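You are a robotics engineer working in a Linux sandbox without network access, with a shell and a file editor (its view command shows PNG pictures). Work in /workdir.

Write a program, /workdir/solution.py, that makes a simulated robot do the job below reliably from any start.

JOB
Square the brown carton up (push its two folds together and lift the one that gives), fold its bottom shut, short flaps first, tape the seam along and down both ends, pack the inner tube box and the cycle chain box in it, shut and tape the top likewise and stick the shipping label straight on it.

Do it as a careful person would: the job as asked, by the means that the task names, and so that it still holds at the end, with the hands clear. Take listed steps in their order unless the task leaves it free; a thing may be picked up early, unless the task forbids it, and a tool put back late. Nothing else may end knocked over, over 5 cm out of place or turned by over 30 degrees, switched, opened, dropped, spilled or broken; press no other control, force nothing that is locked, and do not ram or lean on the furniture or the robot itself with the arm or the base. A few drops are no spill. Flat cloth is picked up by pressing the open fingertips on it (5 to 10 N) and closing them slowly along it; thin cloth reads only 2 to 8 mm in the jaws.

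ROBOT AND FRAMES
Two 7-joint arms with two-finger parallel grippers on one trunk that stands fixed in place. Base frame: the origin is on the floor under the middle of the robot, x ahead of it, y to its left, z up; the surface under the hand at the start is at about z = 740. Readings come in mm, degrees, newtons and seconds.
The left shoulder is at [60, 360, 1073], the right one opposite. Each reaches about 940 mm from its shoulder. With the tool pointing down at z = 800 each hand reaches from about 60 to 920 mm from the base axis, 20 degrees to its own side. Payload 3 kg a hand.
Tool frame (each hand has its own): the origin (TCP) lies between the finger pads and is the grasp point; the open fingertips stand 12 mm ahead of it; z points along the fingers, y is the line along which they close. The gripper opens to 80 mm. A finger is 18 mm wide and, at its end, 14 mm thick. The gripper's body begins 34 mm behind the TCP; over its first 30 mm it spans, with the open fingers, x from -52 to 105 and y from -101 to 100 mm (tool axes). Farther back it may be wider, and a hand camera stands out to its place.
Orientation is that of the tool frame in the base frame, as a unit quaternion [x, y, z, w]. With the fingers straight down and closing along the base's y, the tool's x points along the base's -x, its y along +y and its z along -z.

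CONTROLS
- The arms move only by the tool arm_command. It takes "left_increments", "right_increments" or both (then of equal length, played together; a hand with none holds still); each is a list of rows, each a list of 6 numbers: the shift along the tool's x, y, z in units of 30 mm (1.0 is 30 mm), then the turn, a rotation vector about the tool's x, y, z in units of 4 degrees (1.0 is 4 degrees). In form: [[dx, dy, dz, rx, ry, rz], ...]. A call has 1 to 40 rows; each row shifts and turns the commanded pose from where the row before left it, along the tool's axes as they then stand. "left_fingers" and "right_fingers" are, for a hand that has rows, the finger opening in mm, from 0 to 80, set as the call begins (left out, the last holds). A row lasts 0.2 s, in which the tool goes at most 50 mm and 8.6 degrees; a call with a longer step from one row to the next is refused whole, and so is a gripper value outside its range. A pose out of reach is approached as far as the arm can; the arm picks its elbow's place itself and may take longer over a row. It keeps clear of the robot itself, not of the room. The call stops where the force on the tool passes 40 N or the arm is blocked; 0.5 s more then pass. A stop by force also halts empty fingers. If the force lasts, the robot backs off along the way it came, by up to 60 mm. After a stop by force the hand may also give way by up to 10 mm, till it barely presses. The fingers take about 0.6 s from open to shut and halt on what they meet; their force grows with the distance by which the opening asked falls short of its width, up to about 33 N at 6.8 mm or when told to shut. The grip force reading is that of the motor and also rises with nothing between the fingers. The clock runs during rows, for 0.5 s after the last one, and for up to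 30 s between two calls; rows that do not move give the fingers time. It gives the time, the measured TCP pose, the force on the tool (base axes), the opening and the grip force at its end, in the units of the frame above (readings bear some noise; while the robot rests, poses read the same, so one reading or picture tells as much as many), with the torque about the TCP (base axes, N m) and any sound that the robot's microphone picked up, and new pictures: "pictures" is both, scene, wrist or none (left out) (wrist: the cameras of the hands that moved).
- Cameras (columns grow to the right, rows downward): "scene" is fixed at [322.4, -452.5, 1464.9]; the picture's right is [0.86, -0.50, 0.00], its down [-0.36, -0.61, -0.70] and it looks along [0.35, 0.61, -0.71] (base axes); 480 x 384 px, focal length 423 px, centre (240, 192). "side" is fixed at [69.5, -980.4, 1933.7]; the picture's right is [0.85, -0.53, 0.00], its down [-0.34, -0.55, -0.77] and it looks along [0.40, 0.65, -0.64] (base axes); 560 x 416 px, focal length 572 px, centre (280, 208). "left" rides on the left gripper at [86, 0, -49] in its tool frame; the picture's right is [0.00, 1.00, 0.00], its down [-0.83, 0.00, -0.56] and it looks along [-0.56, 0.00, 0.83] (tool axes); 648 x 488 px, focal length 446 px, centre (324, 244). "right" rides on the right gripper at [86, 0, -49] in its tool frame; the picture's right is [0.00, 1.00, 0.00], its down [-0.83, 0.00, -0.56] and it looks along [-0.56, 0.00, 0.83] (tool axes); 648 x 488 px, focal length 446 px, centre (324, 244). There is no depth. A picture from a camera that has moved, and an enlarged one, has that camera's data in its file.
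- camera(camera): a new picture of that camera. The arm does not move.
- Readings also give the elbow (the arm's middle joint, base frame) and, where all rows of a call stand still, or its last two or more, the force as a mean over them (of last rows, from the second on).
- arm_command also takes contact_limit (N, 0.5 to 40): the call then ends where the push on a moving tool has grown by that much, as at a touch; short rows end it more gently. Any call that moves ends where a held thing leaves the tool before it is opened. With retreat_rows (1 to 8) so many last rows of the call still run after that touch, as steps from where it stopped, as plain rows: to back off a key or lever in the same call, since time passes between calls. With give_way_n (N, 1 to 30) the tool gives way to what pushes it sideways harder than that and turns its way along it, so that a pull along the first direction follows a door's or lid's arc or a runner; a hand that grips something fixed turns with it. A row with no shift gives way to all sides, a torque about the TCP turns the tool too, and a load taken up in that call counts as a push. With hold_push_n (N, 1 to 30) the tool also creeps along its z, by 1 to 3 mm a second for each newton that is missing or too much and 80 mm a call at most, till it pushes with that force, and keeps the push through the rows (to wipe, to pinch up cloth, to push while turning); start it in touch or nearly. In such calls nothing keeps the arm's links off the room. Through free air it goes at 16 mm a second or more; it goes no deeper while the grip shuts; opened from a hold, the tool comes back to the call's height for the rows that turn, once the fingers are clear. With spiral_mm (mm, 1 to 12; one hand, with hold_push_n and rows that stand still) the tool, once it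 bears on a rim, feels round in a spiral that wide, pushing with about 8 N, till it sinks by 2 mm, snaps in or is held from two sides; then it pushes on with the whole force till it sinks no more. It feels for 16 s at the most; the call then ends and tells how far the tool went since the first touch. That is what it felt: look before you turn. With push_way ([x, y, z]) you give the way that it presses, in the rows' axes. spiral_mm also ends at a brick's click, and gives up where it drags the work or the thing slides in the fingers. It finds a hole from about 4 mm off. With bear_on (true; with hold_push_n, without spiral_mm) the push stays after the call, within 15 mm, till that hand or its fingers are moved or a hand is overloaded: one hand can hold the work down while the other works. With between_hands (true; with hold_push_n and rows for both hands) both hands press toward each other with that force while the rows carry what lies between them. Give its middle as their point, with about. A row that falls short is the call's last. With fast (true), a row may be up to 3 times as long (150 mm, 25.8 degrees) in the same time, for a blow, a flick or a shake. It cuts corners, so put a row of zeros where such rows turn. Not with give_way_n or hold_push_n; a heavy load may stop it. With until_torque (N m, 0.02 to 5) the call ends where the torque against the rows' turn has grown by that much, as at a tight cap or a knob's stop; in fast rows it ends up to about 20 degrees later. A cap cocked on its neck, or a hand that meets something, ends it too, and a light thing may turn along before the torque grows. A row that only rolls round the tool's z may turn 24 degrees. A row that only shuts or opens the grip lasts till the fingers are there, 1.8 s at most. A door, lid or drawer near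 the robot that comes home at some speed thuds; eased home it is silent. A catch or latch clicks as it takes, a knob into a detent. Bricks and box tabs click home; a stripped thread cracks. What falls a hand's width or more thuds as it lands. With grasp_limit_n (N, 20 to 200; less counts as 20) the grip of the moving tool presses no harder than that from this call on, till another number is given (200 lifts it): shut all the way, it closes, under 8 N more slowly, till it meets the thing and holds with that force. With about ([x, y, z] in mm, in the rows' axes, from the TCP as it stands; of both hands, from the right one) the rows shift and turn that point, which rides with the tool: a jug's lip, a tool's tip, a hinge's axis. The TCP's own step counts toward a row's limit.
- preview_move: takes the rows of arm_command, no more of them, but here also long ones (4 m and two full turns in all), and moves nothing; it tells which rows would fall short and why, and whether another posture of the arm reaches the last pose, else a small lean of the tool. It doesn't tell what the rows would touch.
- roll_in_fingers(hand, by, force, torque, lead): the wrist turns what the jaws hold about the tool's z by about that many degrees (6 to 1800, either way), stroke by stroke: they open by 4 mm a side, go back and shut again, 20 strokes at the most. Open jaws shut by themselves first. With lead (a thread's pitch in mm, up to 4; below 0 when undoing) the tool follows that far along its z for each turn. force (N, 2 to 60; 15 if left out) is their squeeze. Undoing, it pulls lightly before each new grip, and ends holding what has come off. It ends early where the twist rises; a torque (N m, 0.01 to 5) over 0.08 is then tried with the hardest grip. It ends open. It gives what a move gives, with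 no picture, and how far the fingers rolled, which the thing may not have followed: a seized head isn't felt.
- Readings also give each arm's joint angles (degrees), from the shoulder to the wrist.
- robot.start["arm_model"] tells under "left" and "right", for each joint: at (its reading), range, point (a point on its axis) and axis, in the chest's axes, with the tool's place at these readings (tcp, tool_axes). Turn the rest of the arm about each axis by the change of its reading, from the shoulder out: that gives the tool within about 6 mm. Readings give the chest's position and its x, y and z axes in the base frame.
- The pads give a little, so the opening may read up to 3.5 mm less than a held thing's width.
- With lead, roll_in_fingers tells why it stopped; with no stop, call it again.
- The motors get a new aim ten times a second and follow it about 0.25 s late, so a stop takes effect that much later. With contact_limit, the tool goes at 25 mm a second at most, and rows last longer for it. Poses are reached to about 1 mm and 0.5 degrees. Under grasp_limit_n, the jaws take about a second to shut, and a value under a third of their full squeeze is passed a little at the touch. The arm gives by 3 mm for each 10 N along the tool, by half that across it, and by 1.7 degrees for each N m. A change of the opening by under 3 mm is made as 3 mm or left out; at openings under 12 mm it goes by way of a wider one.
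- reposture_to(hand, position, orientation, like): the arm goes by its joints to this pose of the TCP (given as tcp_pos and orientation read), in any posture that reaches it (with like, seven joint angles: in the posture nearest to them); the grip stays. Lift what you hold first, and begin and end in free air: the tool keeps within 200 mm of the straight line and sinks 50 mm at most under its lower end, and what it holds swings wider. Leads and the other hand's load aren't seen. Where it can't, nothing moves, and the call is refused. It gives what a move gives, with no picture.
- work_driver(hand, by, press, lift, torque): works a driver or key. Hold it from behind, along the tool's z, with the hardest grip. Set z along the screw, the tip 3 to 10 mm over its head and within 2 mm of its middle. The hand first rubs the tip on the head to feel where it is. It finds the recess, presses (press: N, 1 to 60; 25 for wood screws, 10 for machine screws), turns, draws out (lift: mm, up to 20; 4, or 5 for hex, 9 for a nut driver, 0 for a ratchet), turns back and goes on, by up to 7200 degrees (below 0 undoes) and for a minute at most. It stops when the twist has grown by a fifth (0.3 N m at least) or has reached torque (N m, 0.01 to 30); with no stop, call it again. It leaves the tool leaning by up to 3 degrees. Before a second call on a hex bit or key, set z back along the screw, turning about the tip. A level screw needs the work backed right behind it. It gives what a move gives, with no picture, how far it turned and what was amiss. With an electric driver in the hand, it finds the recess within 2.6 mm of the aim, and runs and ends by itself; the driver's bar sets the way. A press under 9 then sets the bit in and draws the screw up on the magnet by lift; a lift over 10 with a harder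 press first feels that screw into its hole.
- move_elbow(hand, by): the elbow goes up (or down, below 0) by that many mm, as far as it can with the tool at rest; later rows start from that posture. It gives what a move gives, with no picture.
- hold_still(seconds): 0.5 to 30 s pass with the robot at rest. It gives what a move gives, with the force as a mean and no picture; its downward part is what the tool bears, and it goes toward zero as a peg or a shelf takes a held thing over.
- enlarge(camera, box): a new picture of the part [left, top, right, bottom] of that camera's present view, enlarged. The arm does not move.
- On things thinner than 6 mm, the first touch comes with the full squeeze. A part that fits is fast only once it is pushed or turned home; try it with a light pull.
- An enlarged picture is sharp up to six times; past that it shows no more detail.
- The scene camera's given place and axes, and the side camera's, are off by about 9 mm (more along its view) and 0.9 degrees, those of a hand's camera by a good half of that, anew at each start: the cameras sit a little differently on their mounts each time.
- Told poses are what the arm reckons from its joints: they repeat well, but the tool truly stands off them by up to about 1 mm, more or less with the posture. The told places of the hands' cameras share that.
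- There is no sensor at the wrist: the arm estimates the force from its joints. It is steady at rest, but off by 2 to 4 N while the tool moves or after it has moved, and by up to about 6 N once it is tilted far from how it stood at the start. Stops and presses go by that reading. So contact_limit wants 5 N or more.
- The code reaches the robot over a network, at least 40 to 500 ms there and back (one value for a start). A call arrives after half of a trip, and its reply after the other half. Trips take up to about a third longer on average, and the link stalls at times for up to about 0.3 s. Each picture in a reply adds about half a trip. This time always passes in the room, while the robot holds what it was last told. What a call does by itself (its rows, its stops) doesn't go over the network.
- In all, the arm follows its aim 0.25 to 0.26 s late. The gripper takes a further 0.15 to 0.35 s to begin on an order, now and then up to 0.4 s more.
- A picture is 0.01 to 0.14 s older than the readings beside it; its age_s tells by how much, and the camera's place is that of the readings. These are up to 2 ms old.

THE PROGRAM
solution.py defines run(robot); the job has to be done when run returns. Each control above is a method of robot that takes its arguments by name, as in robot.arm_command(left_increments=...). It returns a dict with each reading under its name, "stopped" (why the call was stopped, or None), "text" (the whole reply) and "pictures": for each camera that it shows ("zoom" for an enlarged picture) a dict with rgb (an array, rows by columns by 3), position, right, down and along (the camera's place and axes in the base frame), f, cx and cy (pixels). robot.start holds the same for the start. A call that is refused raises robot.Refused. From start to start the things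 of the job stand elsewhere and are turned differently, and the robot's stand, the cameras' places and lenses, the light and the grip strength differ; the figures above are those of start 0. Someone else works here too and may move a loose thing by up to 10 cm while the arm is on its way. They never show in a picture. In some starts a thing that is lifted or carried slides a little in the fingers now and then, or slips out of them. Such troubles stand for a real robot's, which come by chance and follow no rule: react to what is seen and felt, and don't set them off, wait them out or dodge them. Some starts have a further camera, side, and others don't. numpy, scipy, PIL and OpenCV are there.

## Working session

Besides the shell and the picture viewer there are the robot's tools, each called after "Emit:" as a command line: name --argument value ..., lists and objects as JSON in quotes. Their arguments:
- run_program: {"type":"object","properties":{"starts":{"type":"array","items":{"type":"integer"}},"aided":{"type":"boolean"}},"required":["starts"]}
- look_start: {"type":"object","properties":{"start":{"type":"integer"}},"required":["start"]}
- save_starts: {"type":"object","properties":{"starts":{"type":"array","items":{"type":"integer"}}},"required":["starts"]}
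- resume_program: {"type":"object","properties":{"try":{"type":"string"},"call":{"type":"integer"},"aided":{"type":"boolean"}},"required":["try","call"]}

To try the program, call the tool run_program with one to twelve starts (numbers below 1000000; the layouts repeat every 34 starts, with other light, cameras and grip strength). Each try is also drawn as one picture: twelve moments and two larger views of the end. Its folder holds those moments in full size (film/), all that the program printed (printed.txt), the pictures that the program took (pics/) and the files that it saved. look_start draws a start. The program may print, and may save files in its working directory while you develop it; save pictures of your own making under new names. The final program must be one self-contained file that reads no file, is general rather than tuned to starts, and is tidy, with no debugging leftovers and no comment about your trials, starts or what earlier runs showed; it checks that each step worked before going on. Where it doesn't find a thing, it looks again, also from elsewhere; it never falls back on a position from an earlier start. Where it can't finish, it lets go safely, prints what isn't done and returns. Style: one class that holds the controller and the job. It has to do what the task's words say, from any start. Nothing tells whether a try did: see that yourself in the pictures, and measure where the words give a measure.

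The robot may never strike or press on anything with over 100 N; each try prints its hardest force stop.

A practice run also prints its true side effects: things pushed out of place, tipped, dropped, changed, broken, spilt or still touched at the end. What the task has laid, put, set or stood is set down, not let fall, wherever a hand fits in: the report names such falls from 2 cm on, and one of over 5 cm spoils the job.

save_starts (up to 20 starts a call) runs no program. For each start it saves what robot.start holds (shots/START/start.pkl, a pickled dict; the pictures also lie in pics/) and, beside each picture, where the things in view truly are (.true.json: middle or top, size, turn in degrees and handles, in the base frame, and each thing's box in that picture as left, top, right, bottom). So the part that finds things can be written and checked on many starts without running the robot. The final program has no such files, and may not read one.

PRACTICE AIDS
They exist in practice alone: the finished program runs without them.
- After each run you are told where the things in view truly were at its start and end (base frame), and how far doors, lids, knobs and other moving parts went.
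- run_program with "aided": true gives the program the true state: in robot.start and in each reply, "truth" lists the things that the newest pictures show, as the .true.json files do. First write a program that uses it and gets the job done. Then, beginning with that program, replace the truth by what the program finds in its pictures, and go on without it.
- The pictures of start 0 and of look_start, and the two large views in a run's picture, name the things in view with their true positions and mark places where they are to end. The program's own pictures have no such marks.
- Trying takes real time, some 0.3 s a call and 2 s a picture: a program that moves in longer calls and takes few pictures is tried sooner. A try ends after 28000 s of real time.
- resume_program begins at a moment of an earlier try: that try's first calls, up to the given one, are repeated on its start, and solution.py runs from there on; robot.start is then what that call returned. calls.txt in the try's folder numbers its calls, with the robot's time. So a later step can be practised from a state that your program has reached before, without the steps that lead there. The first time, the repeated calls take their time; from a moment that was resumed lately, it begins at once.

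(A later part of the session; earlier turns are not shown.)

```bash
cd /workdir && cat src/3_eyes.py
```

```text
    # ------------------------------------------------------------------ pictures

    def snap(self, hand):
        """A new picture of a hand's camera, each pixel sorted by its kind of colour."""
        self.wait(0.5)
        picture = self.robot.camera(camera=hand)["pictures"][hand]
        rgb = cv2.GaussianBlur(picture["rgb"].astype(np.float32), (0, 0), 0.8) + 4
        tint = np.log(rgb[..., ::2] / rgb[..., 1:2])
        green = (tint < -0.09).all(-1) & (rgb[..., 1] > 40)
        if green.mean() > 0.15 or hand not in self.table_colour:
            self.table_colour[hand] = np.median(rgb[green], 0) if green.any() else vec(100, 122, 100)
        table = self.table_colour[hand].astype(np.float32)
        kinds = norm(tint[..., None, :] - np.log(table[::2] / table[1]) - TINTS).argmin(-1).astype(np.uint8)
        by_orange = cv2.dilate(np.uint8(kinds == KINDS.index("orange")), np.ones((7, 7))) > 0
        kinds[by_orange & (kinds == KINDS.index("card"))] = KINDS.index("orange")
        light = rgb[..., 1] / table[1]
        kinds[(light < 0.15) | ((kinds == KINDS.index("white")) & (light < 0.9))] = KINDS.index("dark")
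        view = dict(hand=hand, kinds=kinds, light=light, redness=tint[..., 0] - tint[..., 1], f=picture["f"],
                    centre=vec(picture["cx"], picture["cy"]) - 0.5,
                    camera=frame(picture["position"], picture["along"], picture["right"]))
        in_the_way = [self.standing(OTHER[hand])]
        for side in HANDS:
            fingers = finger_balls(self.opening(side) - 5)
            in_the_way.append((carried(self.tool(side), fingers[:, :3]), fingers[:, 3] + 5))
        centres, radii = map(np.concatenate, zip(*in_the_way))
        depths = carried(inverse(view["camera"]), centres)[:, 2]
        for at, depth, radius in zip(self.project(view, centres), depths, radii):
            if depth > radius and norm(at) < 3000:
                cv2.circle(kinds, tuple(map(int, at)), int(1.2 * view["f"] * radius / depth), HIDDEN, -1)
        kinds[:3] = kinds[-3:] = kinds[:, :3] = kinds[:, -3:] = HIDDEN
        return view

    def look(self, target, reach, count=2, slants=(0, -15), headings=range(0, 360, 30)):
        """Pictures of a point from well apart, taken about `reach` away."""
        views, used, waiting, busy = [], [], [], self.busy
        for hand in [hand for hand in HANDS if hand not in busy] * 3:
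            if len(used) == count:
                break
            if hand in waiting:
                views += [self.snap(one) for one in waiting]
                waiting, self.busy = [], busy
            options = [(a, slant) for a in headings for slant in slants
                       if all(abs(wrap(a - b)) > 65 - 10 * len(used) for b in used)]
            scripts = [[{hand: [place(*target[:2], a, target[2]) @ spin(Y, slant) @ lean(
                vec(86 - reach * sind(31), 0, reach * cosd(31) - 49), -X, 0)]}] for a, slant in options]
            rated = self.rate(scripts)
            scores = np.array([score for score, _ in rated])
            for i in np.argsort(self.random.rand(len(scores)) - scores)[:3]:
                if scores[i] > 1 and self.bring(rated[i][1]):
                    used.append(options[i][0])
                    waiting.append(hand)
                    self.busy = busy | set(waiting)
                    break
        self.busy = busy
        if not used and not busy:
            raise RuntimeError("the arms find no way to look there")
        return views + [self.snap(hand) for hand in waiting + [*busy]]

    def project(self, view, points, mount=None):
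        local = carried(inverse(view["camera"] @ (self.mounts[view["hand"]] if mount is None else mount)), points)
        return view["f"] * local[..., :2] / np.maximum(local[..., 2:], 1) + view["centre"]

    @staticmethod
    def pixels(image, at):
        at = np.clip(at + 0.5, 0, vec(*image.shape[1::-1]) - 1).astype(np.int32)
        return image[at[..., 1], at[..., 0]]

    def silhouette(self, view, parts):
        shape = np.zeros_like(view["kinds"])
        for part in np.clip(self.project(view, parts), -3000, 3000):
            cv2.fillConvexPoly(shape, cv2.convexHull(np.round(16 * part).astype(np.int32)), 1, shift=4)
        return shape > 0

    def match(self, views, marks, poses):
        """How well the pictures show the marks' colours (1 at best) for a thing at each pose."""
        total = np.zeros(len(poses))
        for points, colours in marks:
            cloud = carried(poses, points)
            kinds = np.array([self.pixels(view["kinds"], self.project(view, cloud)) for view in views])
            seen = (kinds != HIDDEN).sum((0, 2))
            total += worth(colours, -0.4)[kinds].sum((0, 2)) / np.maximum(seen + 0.1 * len(points), 0.7 * len(points))
        return total / len(marks)

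    def search(self, views, marks, near, radius, turn):
        """The pose on the table, within so far of `near`, at which the marks match best, and how well."""
        def grid(poses, radius, step, turn, angle):
            moves = patch((-radius, -radius, 0), (radius, radius, 0), step)
            poses = np.array([pose @ spin(Z, a) for pose in poses for a in np.arange(-turn, turn + 1, angle)])
            poses = np.repeat(poses[None], len(moves), 0)
            poses[..., :3, 3] += moves[:, None]
            return poses.reshape(-1, 4, 4)

        def best(poses, marks, count):
            scores = np.concatenate([self.match(views, marks, poses[i:i + 2000]) for i in range(0, len(poses), 2000)])
            scores -= (norm((poses - near)[:, :3, 3]) + 60 * norm((poses - near)[:, :3, 0])) / 20000
            order = np.argsort(-scores)[:count]
            return poses[order], scores[order]

        poses, points = grid([near], radius, 14, turn, 12), np.vstack([points for points, _ in marks])
        poses = poses[(poses[:, :3, 3] @ self.edge[:3] > self.edge[3]) & (self.gap(carried(
            poses, corners(points.min(0), points.max(0))[::2]), 0, (self.room["left"], self.room["back"])) > -60)]
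        if not len(poses):
            return near, -1.0
        few = [(points[::len(points) // 12 + 1], colours) for points, colours in marks]
        poses, scores = best(grid(best(best(poses, few, 1500)[0], marks, 20)[0], 8, 4, 6, 3), marks, 1)
        return poses[0], scores[0]

    def edges(self, view, parts, colours, reach):
        """Points on the outline of parts (each between two corners) for which the picture has an edge
        within `reach` pixels, where it has it, and how many points of the outline are in sight."""
        flat, pairs = np.clip(self.project(view, parts), -3000, 3000), []
        for i, part in enumerate(flat.astype(np.float32)):
            hull = cv2.convexHull(part, returnPoints=False)[:, 0]
            for a, b in zip(hull, np.roll(hull, -1)):
                count = min(int(norm(part[a] - part[b]) / 7), 60)
                pairs += [(i * len(part) + a, i * len(part) + b, (k + 0.5) / count) for k in range(count)]
        shape = self.silhouette(view, parts)
        one, two, share = np.reshape(pairs, (-1, 3)).T
        one, two, flat, parts = one.astype(int), two.astype(int), flat.reshape(-1, 2), parts.reshape(-1, 3)
        at = self.project(view, parts[one] + share[:, None] * (parts[two] - parts[one]))
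        outward = unit(flat[two] - flat[one]) @ np.array([[0, -1], [1, 0]])
        kinds = self.pixels(view["kinds"], at[:, None] + np.arange(-reach - 3.5, reach + 4)[:, None] * outward[:, None])
        in_sight = (~self.pixels(shape, at + 2 * outward) & ~self.pixels(shape, at + 5 * outward)
                    & (kinds[:, reach:reach + 8] != HIDDEN).all(1))
        drop = sliding_window_view(worth(colours, -0.7)[kinds], 8, 1) @ np.repeat([1, -1], 4) / 8
        drop -= np.abs(np.arange(-reach, reach + 1)) / (12 * reach)
        found = in_sight & (drop.max(1) > 0.6)
        seen = at + (drop.argmax(1) - reach)[:, None] * outward
        return [v[found] for v in (one, two, share[:, None], outward, seen)], in_sight.sum()

    def fit(self, views, model, colours, pose, numbers=(), play=(), calibrate=False):
        """Lay the outline that `model` gives for some numbers on the pictures' edges.

        Gives the pose, the numbers (each may stray by about its `play`) and the share of the outline
        that lies on an edge. With `calibrate` the cameras' mounts are fitted too."""
        def unpack(x):
            mounts = dict(zip(HANDS, map(frame_of, x[-12:].reshape(2, 6)))) if calibrate else self.mounts
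            return pose @ place(*x[:3], 0), numbers + x[4:4 + len(play)], mounts

        def misses(x):
            at, shape, mounts = unpack(x)
            points = carried(at, model(*shape)).reshape(-1, 3)
            return np.concatenate([
                np.sum((self.project(view, points[one] + share * (points[two] - points[one]), mounts[view["hand"]])
                        - seen) * outward, 1) + x[3] for view, ((one, two, share, outward, seen), _) in zip(views, found)])

        spread = np.r_[30, 30, 10, 0.3, play, [2, 2, 2, 0.25, 0.25, 0.25] * 2 * calibrate]
        numbers, x = np.array(numbers, float), np.zeros(len(spread))
        for reach in (16, 12, 8, 5, 4, 3):
            at, shape, self.mounts = unpack(x)
            found = [self.edges(view, carried(at, model(*shape)), colours, reach) for view in views]
            miss, step = misses(x), np.zeros(len(x))
            slopes = np.column_stack([(misses(x + d) - miss) * 100 for d in np.diag(spread) / 100])
            for scale in (reach, reach / 2, reach / 3, reach / 3):
                weighted = slopes.T / (1 + ((miss + slopes @ step) / scale) ** 2)
                step = -np.linalg.solve(weighted @ slopes + np.eye(len(x)), weighted @ miss + x / spread)
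            x = x + step * spread
        at, shape, self.mounts = unpack(x)
        return at, shape, np.sum(np.abs(misses(x)) < 2.5) / max(sum(count for _, count in found), 20)

    # ------------------------------------------------------------------ finding things

    def survey(self):
        """Look all round from above, find the room and the things, and calibrate both cameras."""
        views, arm, flat = [], self.arms["right"], ("on its side", 2)
        self.bench = self.tool("right")[:3, 3] * vec(1, 1, 0) + TABLE * Z
        self.move(right=[shift(Z * (TABLE + 440 - self.tool("right")[2, 3])) @ self.aim["right"]])
        for place_to_look in (vec(-40, 120, 480), vec(-40, -160, 480), vec(0, 0, 400), None):
            q = self.joints("right")
            recent = [self.snap("right") for q[6] in np.linspace(arm["high"][6] - 14, arm["low"][6] + 14, 6)
                      if self.travel("right", q)]
            views += recent
            if self.find_room(views):
                self.find_all(recent)
                self.at["carton"] = shift(self.bench)
                if self.find_carton(recent, [(*flat, 400, 96)]) > 0.1:
                    recent += self.look(self.at["carton"][:3, 3], 490, 4)
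                    if self.fit(recent, self.carton, CARD, self.at["carton"], calibrate=True)[2] > 0.7:
                        self.find_room(views)
                        if self.find_all(recent) and self.find_carton(recent, [(*flat, 28, 12)]) > 0.7:
                            self.bench = self.at["carton"][:3, 3]
                            return
            if place_to_look is not None:
                self.prepare("look round", [[{"right": [lean(self.bench + place_to_look, -X, 0)]}]])
        missing = [name for name in LOOKS if name not in self.at]
        raise RuntimeError("the survey does not find the " + ", ".join(missing or ["flat carton"]))

    def find_room(self, views):
        """The table's front edge, and walls along its left and far edges."""
        ground = patch((0, -900, TABLE), (1500, 900, TABLE), 4).reshape(376, -1, 3)
        kinds = np.array([self.pixels(view["kinds"], self.project(view, ground)) for view in views])
        green = (kinds == KINDS.index("table")).any(0).astype(np.uint8)
        _, blobs, sizes, _ = cv2.connectedComponentsWithStats(cv2.morphologyEx(green, cv2.MORPH_OPEN, np.ones((7, 7))))
        top = ground[np.isin(blobs, 1 + np.flatnonzero(sizes[1:, cv2.CC_STAT_AREA] > 1000))]
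        if len(top) < 5000:
            return False
        yaws = np.arange(-70, 70, 0.25)
        depths = np.sort([top @ vec(cosd(a), sind(a), 0) for a in yaws])
        ahead, left = spin(Z, yaws[np.argmin(depths[:, 1200] - depths[:, 40])])[:3, :2].T
        self.edge = np.r_[ahead, np.percentile(top @ ahead, 0.2) - 2]
        self.room["back"] = np.r_[-ahead, -np.percentile(top @ ahead, 99.8)][None]
        self.room["left"] = np.r_[-left, -np.percentile(top @ left, 99.8)][None]
        return True

    def find_all(self, views):
        near = frame(self.bench, Z, self.edge[:3])
        found = [self.find(name, views, near, 560) for name in LOOKS if name != "leaflet"]
        if self.find("leaflet", views, near @ shift(280 * X), 300, 36):
            sheet = block(self.at["leaflet"] @ spin(Y, 35), (-3, -215, 0), (300, 215, 325))
            self.room["leaflet"] = np.vstack([sheet[[1, 3, 4]], [[0, 0, 1, TABLE + 270]]])
        return all(found)

    def find(self, name, views, near, radius, turn=180):
        found = []
        for looks in GOODS.get(name, [self.looks[name]]):
            pose, score = self.search(views, looks["marks"], near, radius, turn)
            if score > 0.55:
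                fitted, _, share = self.fit(views, lambda: looks["outline"], looks["colours"], pose)
                found.append((share + score / 2 - 0.1 * len(found), looks, fitted if share > 0.45 else pose))
        if found:
            _, self.looks[name], pose = max(found, key=lambda entry: entry[0])
            self.mark(name, pose)
        return bool(found)

    def mark(self, name, pose):
        self.at[name] = pose
        self.things[name] = [block(pose, low, high) for low, high in self.looks[name]["boxes"]]

    def see(self, name):
        """Find a thing anew, at first from close by and then over more and more of the table."""
        for reach, radius in ((340, 120), (480, 220), (560, 560)):
            if self.find(name, self.look(carried(self.at[name], 40 * Z), reach), self.at[name], radius):
                return self.at[name]
        if not self.find(name, self.look(self.bench, 560, 4, (-15,)), self.at[name], 560):
            raise RuntimeError("the %s is not found" % name)
        return self.at[name]

    def carton(self):
        return carton_parts(self.attitude, self.under, self.shear, *self.flaps)

    def expect(self, pose, **state):
        """Take note of how the carton rests."""
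        vars(self).update(state)
        self.at["carton"] = pose
        points = self.carton().reshape(-1, 3)
        self.things["carton"] = [block(pose, points.min(0), points.max(0))]

    def find_carton(self, views, guesses):
        """Take the guess (attitude, shear, how far moved and turned at most) that explains the pictures
        best; gives how well it fits."""
        def cover(pose, numbers):
            parts = carried(pose, model(*numbers))
            return sum(worth(CARD, -1)[view["kinds"][self.silhouette(view, parts)]].sum() for view in views)

        results = []
        for attitude, shear, radius, turn in guesses:
            model = functools.partial(carton_parts, attitude, self.under)
            numbers, loose = np.r_[shear, self.flaps], attitude == "standing" and not self.taped
            play = np.r_[np.clip(shear / 15, 0.5, 5), np.full(4, 3.0 if loose else 0.5)]
            pose = self.search(views, [(scatter(model(*numbers), 30), CARD)], self.at["carton"], radius, turn)[0]
            pose, numbers, share = self.fit(views, model, CARD, pose, numbers, play)
            if loose:
                for i in range(1, 5):
                    tries = np.tile(numbers, (9, 1))
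                    tries[1:, i] = np.arange(-15, 91, 15)
                    numbers = max(tries, key=lambda t: cover(pose, t) - 12 * abs(t[i] - numbers[i]))
                pose, numbers, share = self.fit(views, model, CARD, pose, numbers, play)
            results.append((cover(pose, numbers), share, attitude, pose, numbers))
        _, share, attitude, pose, numbers = max(results, key=lambda result: result[0])
        if attitude in ("standing", "on its head") and abs(wrap(heading(pose) - 40)) > 90:
            pose, numbers = pose @ spin(Z, 180), numbers[[0, 2, 1, 4, 3]]
        if numbers[0] < 15 and self.slot_light(views, pose @ spin(Z, 180)) < self.slot_light(views, pose):
            pose = pose @ spin(Z, 180)
        self.expect(pose, attitude=attitude, shear=numbers[0], flaps=numbers[1:])
        return share

    def slot_light(self, views, pose):
        """How bright it is where the flat carton's upper layer would have its slots."""
        along = np.r_[np.arange(-110, -50, 6), np.arange(56, 116, 6)]
        points = carried(pose, np.array([[(x, y, 11) for x in np.arange(-44, -26, 1.5)] for y in along]))
        darkest = []
        for view in views:
            at = self.project(view, points)
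            seen = (self.pixels(view["kinds"], at) != HIDDEN).all(1)
            light = self.pixels(view["light"], at)[seen]
            darkest += list(light.min(1) / light.max(1))
        return np.mean(darkest or [1])

    def see_carton(self):
        """Look at the carton, first for the way it should rest now and then for any other."""
        expected = dict(pose=self.at["carton"], attitude=self.attitude, shear=self.shear, flaps=self.flaps)
        may_be_upturned = self.under and (self.attitude != "standing" or min(self.flaps) < 45)
        others = [(attitude, 90) for attitude in ATTITUDES if may_be_upturned or attitude != "on its head"]
        if not self.under:
            others += [("on its side", shear) for shear in (2, 25, 45, 68)]
        for reach, fair in ((490, 0.62), (540, 0.55), (600, 0.5)):
            views = self.look(carried(self.at["carton"], self.carton().mean((0, 1))), reach)
            self.follow_others(views)
            likely = [(self.attitude, self.shear, 112, 36)]
            for guesses, enough in ((likely, 0.75), (likely + [(*other, reach / 2, 180) for other in others], fair)):
                if self.find_carton(views, guesses) > enough:
                    return
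                self.expect(**expected)
        if not self.busy:
            raise RuntimeError("the carton is not made out")

    def follow_others(self, views):
        """Look for things that the pictures show to have left their places."""
        for name in self.things.keys() - {"carton"}:
            if self.match(views, self.looks[name]["marks"], self.at[name][None])[0] < -0.2:
                self.find(name, views, self.at[name], 126)

    def in_place(self, name, hands):
        """Whether a thing is still where it was seen, judged from where the hands hover."""
        pose, looks = self.at[name], self.looks.get(name)
        parts, colours = (looks["outline"], looks["colours"]) if looks else (self.carton(), CARD)
        found = [self.edges(self.snap(hand), carried(pose, parts), colours, 10) for hand in hands]
        on_edge, in_sight = np.sum([(len(points[0]), count) for points, count in found], 0)
        if on_edge > 0.55 * (in_sight - 10) or distance(pose, self.doubted) < 8:
            return True
        self.doubted = pose
        return False
```

```bash
cd /workdir && cat src/4_script.py
```

```text
    # ------------------------------------------------------------------ scripts
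    # The flat carton's frame lies on the table at the fold that stays down, with x toward the
    # fold that gives. The standing carton's frame lies on the table under its middle, with y
    # along its seam; its rim frame is the same at the height of the short flaps' creases.

    def sliding(self, way, spots, slant):
        """Press fingers on spots along the flat carton's middle and take it along."""
        def hand_at(hand, pose, up):
            at = carried(pose, vec(spots[hand], 0, up + np.interp(spots[hand], [0, 150], [9, 12.4])))
            if len(spots) == 1:
                return frame(at + 12.6 * Z, -Z, -pose[:3, 1] * np.sign(pose[0, 1]))
            if not slant:
                return frame(at + 12.6 * Z, -Z, pose[:3, 0] * (spots[hand] - spots[OTHER[hand]]))
            return shift(2 * Z) @ by_tip(lean(at, (at - self.arms[hand]["points"][0]) * vec(1, 1, 0), slant))

        def press(poses, up, **how):
            return dict(how, **{hand: [hand_at(hand, pose, up) for pose in poses] for hand in spots})

        height = max(110, 70 + 150 * sind(self.shear))
        return [press(way[:1], height, fingers=dict.fromkeys(spots, 80 if len(spots) == 1 else 0)),
                press(way[:1], 14, step=15), press(way[:1], -6, step=4), press(way[1:], -6, step=10, turn=3),
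                press(way[-1:], height, step=15)]

    @staticmethod
    def squaring(shear, share):
        """Push the folds together, lift the one that gives and bend the tube well past square.
        `share` is the lifting hand's part of the way toward the other."""
        def pair(angle):
            squeeze = np.interp(angle, [8, 20, 35, 50, 70], [11, 6, 2, 1, 3])
            open_by, tipped = min(angle, 98), max(0, angle - 98)
            fold = vec(FLAT - 150 * cosd(open_by) - 220 * cosd(tipped), 0, 14.5 + 220 * sind(tipped))
            pusher = spin(Y, -max(0, open_by - 80)) @ frame(np.zeros(3), -Z, -X)
            if angle <= 51:
                at = fold + X * (squeeze - 9.5)
            else:
                at = (fold + X * (70 * cosd(open_by) + squeeze) + Z * (70 * (sind(open_by) - sind(51)) + 45)
                      - carried(pusher, vec(-52, 0, -45)))
            up = vec(-150 * share * (cosd(shear) - cosd(min(angle, 90))), 0, np.interp(angle, [50, 70], [0, 3]))
            lifter = vec(FLAT + 9.5 + 2 * sind(open_by) - squeeze, 0, 14.5 + 146 * sind(open_by))
            return shift(at + up) @ pusher, frame(lifter + up, -Z, X)

        def both(angles, step=8, rest=0):
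            return dict(zip(HANDS, zip(*map(pair, np.maximum(angles, first)))), step=step, rest=rest)

        first = np.clip(shear - 6, 0, 50)
        left, right = pair(first)
        last_left, last_right = pair(85)
        return [
            dict(left=[shift(vec(-21, 0, h)) @ left for h in (110, 25)], fingers=dict(left=40, right=40),
                 right=[shift(vec(21, 0, h)) @ right for h in (110, 25)], step=15),
            dict(left=[shift(-21 * X) @ left, left], right=[shift(21 * X) @ right, right], step=5),
            both([3, 6, 9, 12, 16, 20]),
            both(range(25, 95, 5)), both([95, 98], step=5), both([101, 104], step=5),
            both(range(110, 140, 5), rest=25),
            both(range(130, 80, -5)),
            dict(left=[shift(vec(-40, 0, 20)) @ last_left, shift(vec(-60, 0, 220)) @ last_left], step=15,
                 right=[shift(50 * X) @ last_right, shift(vec(50, 0, 130)) @ last_right])]

    @staticmethod
    def swing(start, end, pivot, outline, lift):
        """Poses of a carton on its way from one rest to another, its outline `lift` over the table."""
        poses = []
        for part, up in zip(np.linspace(0, 1, 10), lift + np.zeros(10)):
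            pose = between(start @ shift(pivot), end @ shift(pivot), part) @ shift(-pivot)
            poses.append(shift(Z * (TABLE + up - carried(pose, outline)[:, 2].min())) @ pose)
        return poses

    def standing_up(self, hand, lying, standing, grasp, outline):
        """Pinch a long flap of the carton, swing it upright and set it down."""
        way = self.swing(lying, standing, grasp[:3, 3], outline, np.linspace(30, 60, 10))
        back = grasp @ shift(-60 * Z)
        return [
            {hand: [lying @ grasp @ shift(-45 * Z)], "fingers": {hand: 60}},
            {hand: [lying @ grasp], "step": 10},
            {"fingers": {hand: 0}, "rest": 5, "holds": hand},
            {hand: [pose @ grasp for pose in way] + [shift(30 * Z) @ standing @ grasp], "step": 20, "turn": 4},
            {hand: [shift(-4 * Z) @ standing @ grasp], "step": 5, "touch": 8},
            {"fingers": {hand: 40}, "rest": 4},
            {hand: [standing @ back], "step": 15}]

    @staticmethod
    def short_flaps():
        """Push both short flaps in with spread fingers and hold them bent past flat."""
        def both(*points, **how):
            return dict(how, **{hand: [by_tip(lean(vec(0, side * (112 - inward), up), -side * Y, 62))
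                                       for inward, up in points] for hand, side in zip(HANDS, (1, -1))})

        return [both((-35, 115), fingers=dict(left=60, right=60)), both((-35, 50), step=15),
                both((-8, 50), (4, 50), (16, 48), (25, 40), (25, 0), (24, -12), step=6, rest=40),
                both((24, 30), (0, 60), (-35, 120), step=15)]

    @staticmethod
    def long_flaps(folder, first, angles=(0, 0)):
        """One hand rolls each long flap over by its end; the other keeps down what is folded."""
        helper, end = OTHER[folder], Y if folder == "left" else -Y
        one, two = (int(angle) for angle in angles[::int(first[0])])

        def pinch(side, angle, back=0):
            flap = Z * cosd(angle) - side * sind(angle)
            at = side * 77 + end * 97 + flap * 61 + Z * (4 - min(2, angle / 5))
            return frame(at, -end * sind(70) - flap * cosd(70), flap) @ shift(-back * Z)

        def holding(up, away=0):
            return frame(-first * 47 - end * away + Z * (4 + up), -Z, -first)

        def pressing(angle, up=0, away=0):
            at = -end * (88 + away) + first * (77 - 45 * sind(angle)) + Z * (45 * cosd(angle) + 6 + up)
            return by_tip(lean(at, end, 60))

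        def straddling(up, aside=0, away=0):
            return by_tip(lean(end * (88 + away) - first * aside + Z * (4 + up), -end, 55))

        def roll(side, start, stop):
            return [pinch(side, a) for a in np.linspace(start, stop, abs(stop - start) // 4 + 1)]

        return [
            {helper: [holding(130), holding(60)], folder: [pinch(first, one, 55)], "step": 20,
             "fingers": {helper: 80, folder: 40}},
            {helper: [holding(-3)], folder: [pinch(first, one)], "step": 8},
            {"fingers": {folder: 0}, "rest": 4, "holds": folder},
            {folder: roll(first, one, 40), "step": 6},
            {helper: [holding(120), holding(150, 100)], "step": 20},
            {folder: roll(first, 40, 68), "step": 6},
            {helper: [pressing(68, 90, 20), pressing(68, 25)], "fingers": {helper: 0}},
            {helper: [pressing(68, 4)], "step": 6},
            {"fingers": {folder: 10}, "rest": 3},
            {folder: [pinch(first, 68, 50)], "step": 12},
            {helper: [pressing(80), pressing(90), pressing(90, -6)], "step": 10},
            {folder: [pinch(-first, two, 55), pinch(-first, two, 40)], "fingers": {folder: 40}},
            {folder: [pinch(-first, two)], "step": 8},
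            {"fingers": {folder: 0}, "rest": 4, "holds": folder},
            {folder: roll(-first, two, 68), "step": 6, "rest": 20},
            {folder: roll(-first, 68, 40), "step": 6},
            {"fingers": {folder: 20}, "rest": 3},
            {folder: [pinch(-first, 40, 55)], "step": 12},
            {folder: [straddling(100, 10, 40), straddling(70, 10)], "fingers": {folder: 70}},
            {folder: [straddling(45, 10), straddling(25, 5), straddling(8), straddling(-3)], "step": 6},
            {helper: [pressing(90, 110, 30)], "step": 20, "rest": 30},
            {folder: [straddling(50), straddling(110, 0, 30)], "step": 10}]

    @staticmethod
    def squeezing(way, grips, outward, width):
        """Take the carton between both hands, carry it through the poses `way` and let go.

        `grips` tells each hand's pose where it touches and `outward` the left hand's way off
        the carton, both in the carton's frame."""
        def both(poses, out, up=0, **how):
            return dict(how, **{hand: [shift(up * Z) @ pose @ shift(side * out * outward) @ grips[hand]
                                       for pose in poses] for hand, side in zip(HANDS, (1, -1))})

        clear = 18 + 14 * (abs(outward[1]) > 0.1)
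        return [both(way[:1], clear, 100, fingers=dict(left=width, right=width)), both(way[:1], clear, step=15),
                both(way[:1], 0, step=4), both(way[:1], 0, rest=6, squeeze=SQUEEZE),
                both(way[1:-1], 0, step=12, turn=4, squeeze=SQUEEZE), both(way[-1:], 0, step=4, squeeze=SQUEEZE),
                both(way[-1:], clear + 6, step=5, fingers=dict.fromkeys(HANDS, width + 8)),
                both(way[-1:], clear + 6, 100, step=15)]

    def turning(self, start, end, rim, corner, slant):
        """Take two opposite corners of the carton between the fingers and put it down turned."""
        outward = unit(corner)
        at = corner * vec(76, 111, 0) - outward * 9.5
        grips = {hand: frame(side * at + (rim - 4) * Z, -Z, side * outward) for hand, side in zip(HANDS, (1, -1))}
        grips["left"] = shift(-slant / 3 * Z) @ grips["left"] @ spin(X, -slant)
        way = [shift(12 * Z) @ between(start, end, part) for part in np.linspace(0, 1, 7)]
        return self.squeezing([start, *way, end], grips, unit(at), 36)

    def laying_down(self, start, spot, roll):
        """Lift the upturned carton by its long walls and lay it on an end wall, around `spot`."""
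        end = spot @ shift(vec(0, 85, 111)) @ spin(X, 90)
        middle = vec(0, 8, 120)
        grips = {hand: spin(X, roll, middle) @ lean(middle + side * 91.5 * X, -side * X, 80)
                 for hand, side in zip(HANDS, (1, -1))}
        way = self.swing(start, end, middle, corners((-77, -112, 0), (77, 112, 169)), 15)
        return spot @ shift(-35.5 * Y), self.squeezing([start, *way, end], grips, X, 50)

    @staticmethod
    def gun_at(along, up, tilt):
        """The gun with its roller's centre there over the seam and its handle tilted back."""
        return shift(vec(0, along, up)) @ spin(X, tilt) @ frame(np.zeros(3), -X, -Z) @ shift(-ROLLER)

    def taping(self, hold_at, slant, tilt=22):
        """Roll tape up the first end, along the seam and down the other, in the top's frame. The
        weaker the grip, the more the gun leans at that end, so that the wall does not pry it loose."""
        last = np.interp(self.strength, [22, 31], [-74, -58])

        def gun(*points, **how):
            return dict(how, right=[self.gun_at(*point) @ GUN_GRASP for point in points])

        def holder(*heights, **how):
            return dict(how, left=[lean(vec(0, hold_at, h), Y, -slant) @ shift(-12.6 * Z) for h in heights])

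        def steadier(*heights, **how):
            return dict(how, left=[lean(vec(55 + max(0, h - 20), hold_at / 4, h), -X, 30) @ shift(-12 * Z) for h in heights])

        return [
            dict(holder(130, 65, fingers=dict(left=70)), **gun((-165, 90, tilt))),
            holder(-8, step=6, push=20),
            gun((-150, -42, tilt), step=15),
            gun((-119, -42, tilt), step=4, push=7),
            gun((-119, -8, tilt), step=4),
            gun((-129, 0, tilt), (-127, 22, tilt), (-104, 24, 10), step=6),
            gun((-104, 8, 10), step=4, push=11),
            gun((-70, 8, 10), step=5),
            dict(left=holder(90)["left"] + steadier(190)["left"], step=25),
            gun((-20, 9, -10), (40, 9, -30), (100, 9, -45), step=7),
            steadier(20, step=20),
            steadier(-6, step=5, push=24),
            gun((108, 22, -47), (135, 22, -50), (135, -8, -54), step=6, turn=4),
            gun((127, -8, -54), (124, -8, last), (118, -8, last), step=5, turn=4, push=7),
            gun((118, -43, last), step=4),
            gun((116, -43, -50), step=4, turn=4),
            gun((116, -43, -35), step=4, turn=2),
            dict(gun((150, -45, -35), (150, 90, -35), step=12), **steadier(20, 130))]

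    @staticmethod
    def packing(hand, grasp, release, width):
        """Take a box by its long sides, carry it over the flaps and let it go as low as the hand gets."""
        over = [shift(Z * (release[2, 3] + 105 - pose[2, 3])) @ pose for pose in (grasp, release)]
        return [
            {hand: [shift(110 * Z) @ grasp], "fingers": {hand: width + 18}},
            {hand: [grasp], "step": 10},
            {"fingers": {hand: 0}, "rest": 7, "grip": 20, "holds": hand},
            {hand: over, "step": 20, "holds": hand},
            {hand: [release], "step": 10, "holds": hand},
            {"fingers": {hand: width + 10}, "rest": 4, "grip": 200},
            {hand: over[1:], "step": 20}]

    @staticmethod
    def dragging(hand, start, end, slant):
        """Press the fingers on a box's top and draw it along the table."""
        def at(pose, up, **how):
            return dict(how, **{hand: [pose @ pressing_at(up * Z, X, slant)]})

        return [at(start, 110, fingers={hand: 12}), at(start, 14, step=15), at(start, 3, step=4),
                at(start, -3, step=1.5, push=9), at(end, -3, step=6), at(end, 110, step=15)]

    @staticmethod
    def peeling(hand, grip):
        """Pinch the end of the label that stands out of the feeder and peel it off, in its frame.
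        The jaws shut in line with the feeder's edge, so that they only bend the label up."""
        def go(*moves, **how):
            return dict(how, **{hand: [lean(vec(0, -51.5 - back, 91 + up), Y, 62) @ grip for back, up in moves]})

        return [go((33, 60), fingers={hand: 50}), go((33, 0), step=10), go((0, 0), step=5),
                dict(fingers={hand: 0}, rest=6), go((20, 15), (45, 30), (70, 60), step=5), go((70, 180), step=12)]

    @staticmethod
    def labelling(hand, grip):
        """Lay the hanging label down from its free end and draw the fingers off it, in its frame to be."""
        def go(*points, **how):
            return dict(how, **{hand: [lean(vec(0, 57 - back, 75 + up), Y, angle) @ grip for back, up, angle in points]})

        swing = [(108 * cosd(a) - (48 - a) / 20, 108 * sind(a), np.interp(a, [36, 48], [45, 50]))
                 for a in (48, 42, 36, 30, 24, 19, 14.5)]
        return [go((72, 170, 53), step=12, turn=3), go((72, 90, 53), step=10), go(*swing, step=4),
                dict(fingers={hand: 16}, rest=5), go((125, 28, 45), step=4), go((160, 42, 45), step=6),
                go((170, 120, 45), step=15)]

    @staticmethod
    def pressing_label(hand, way, slant):
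        """Press the label down with spread fingers, stretch by stretch, in its frame."""
        def at(along, up):
            return pressing_at(vec(0, along, 75 + up), way, slant)

        script = [{hand: [at(46, 110)], "fingers": {hand: 30}}]
        for along in (46, 23, 0, -23, -46):
            script += [{hand: [at(along, 14)], "step": 15}, {hand: [at(along, -5)], "step": 5, "push": 11},
                       {hand: [at(along, 14)], "step": 10}]
        return script + [{hand: [at(-46, 110)], "step": 20}]
```

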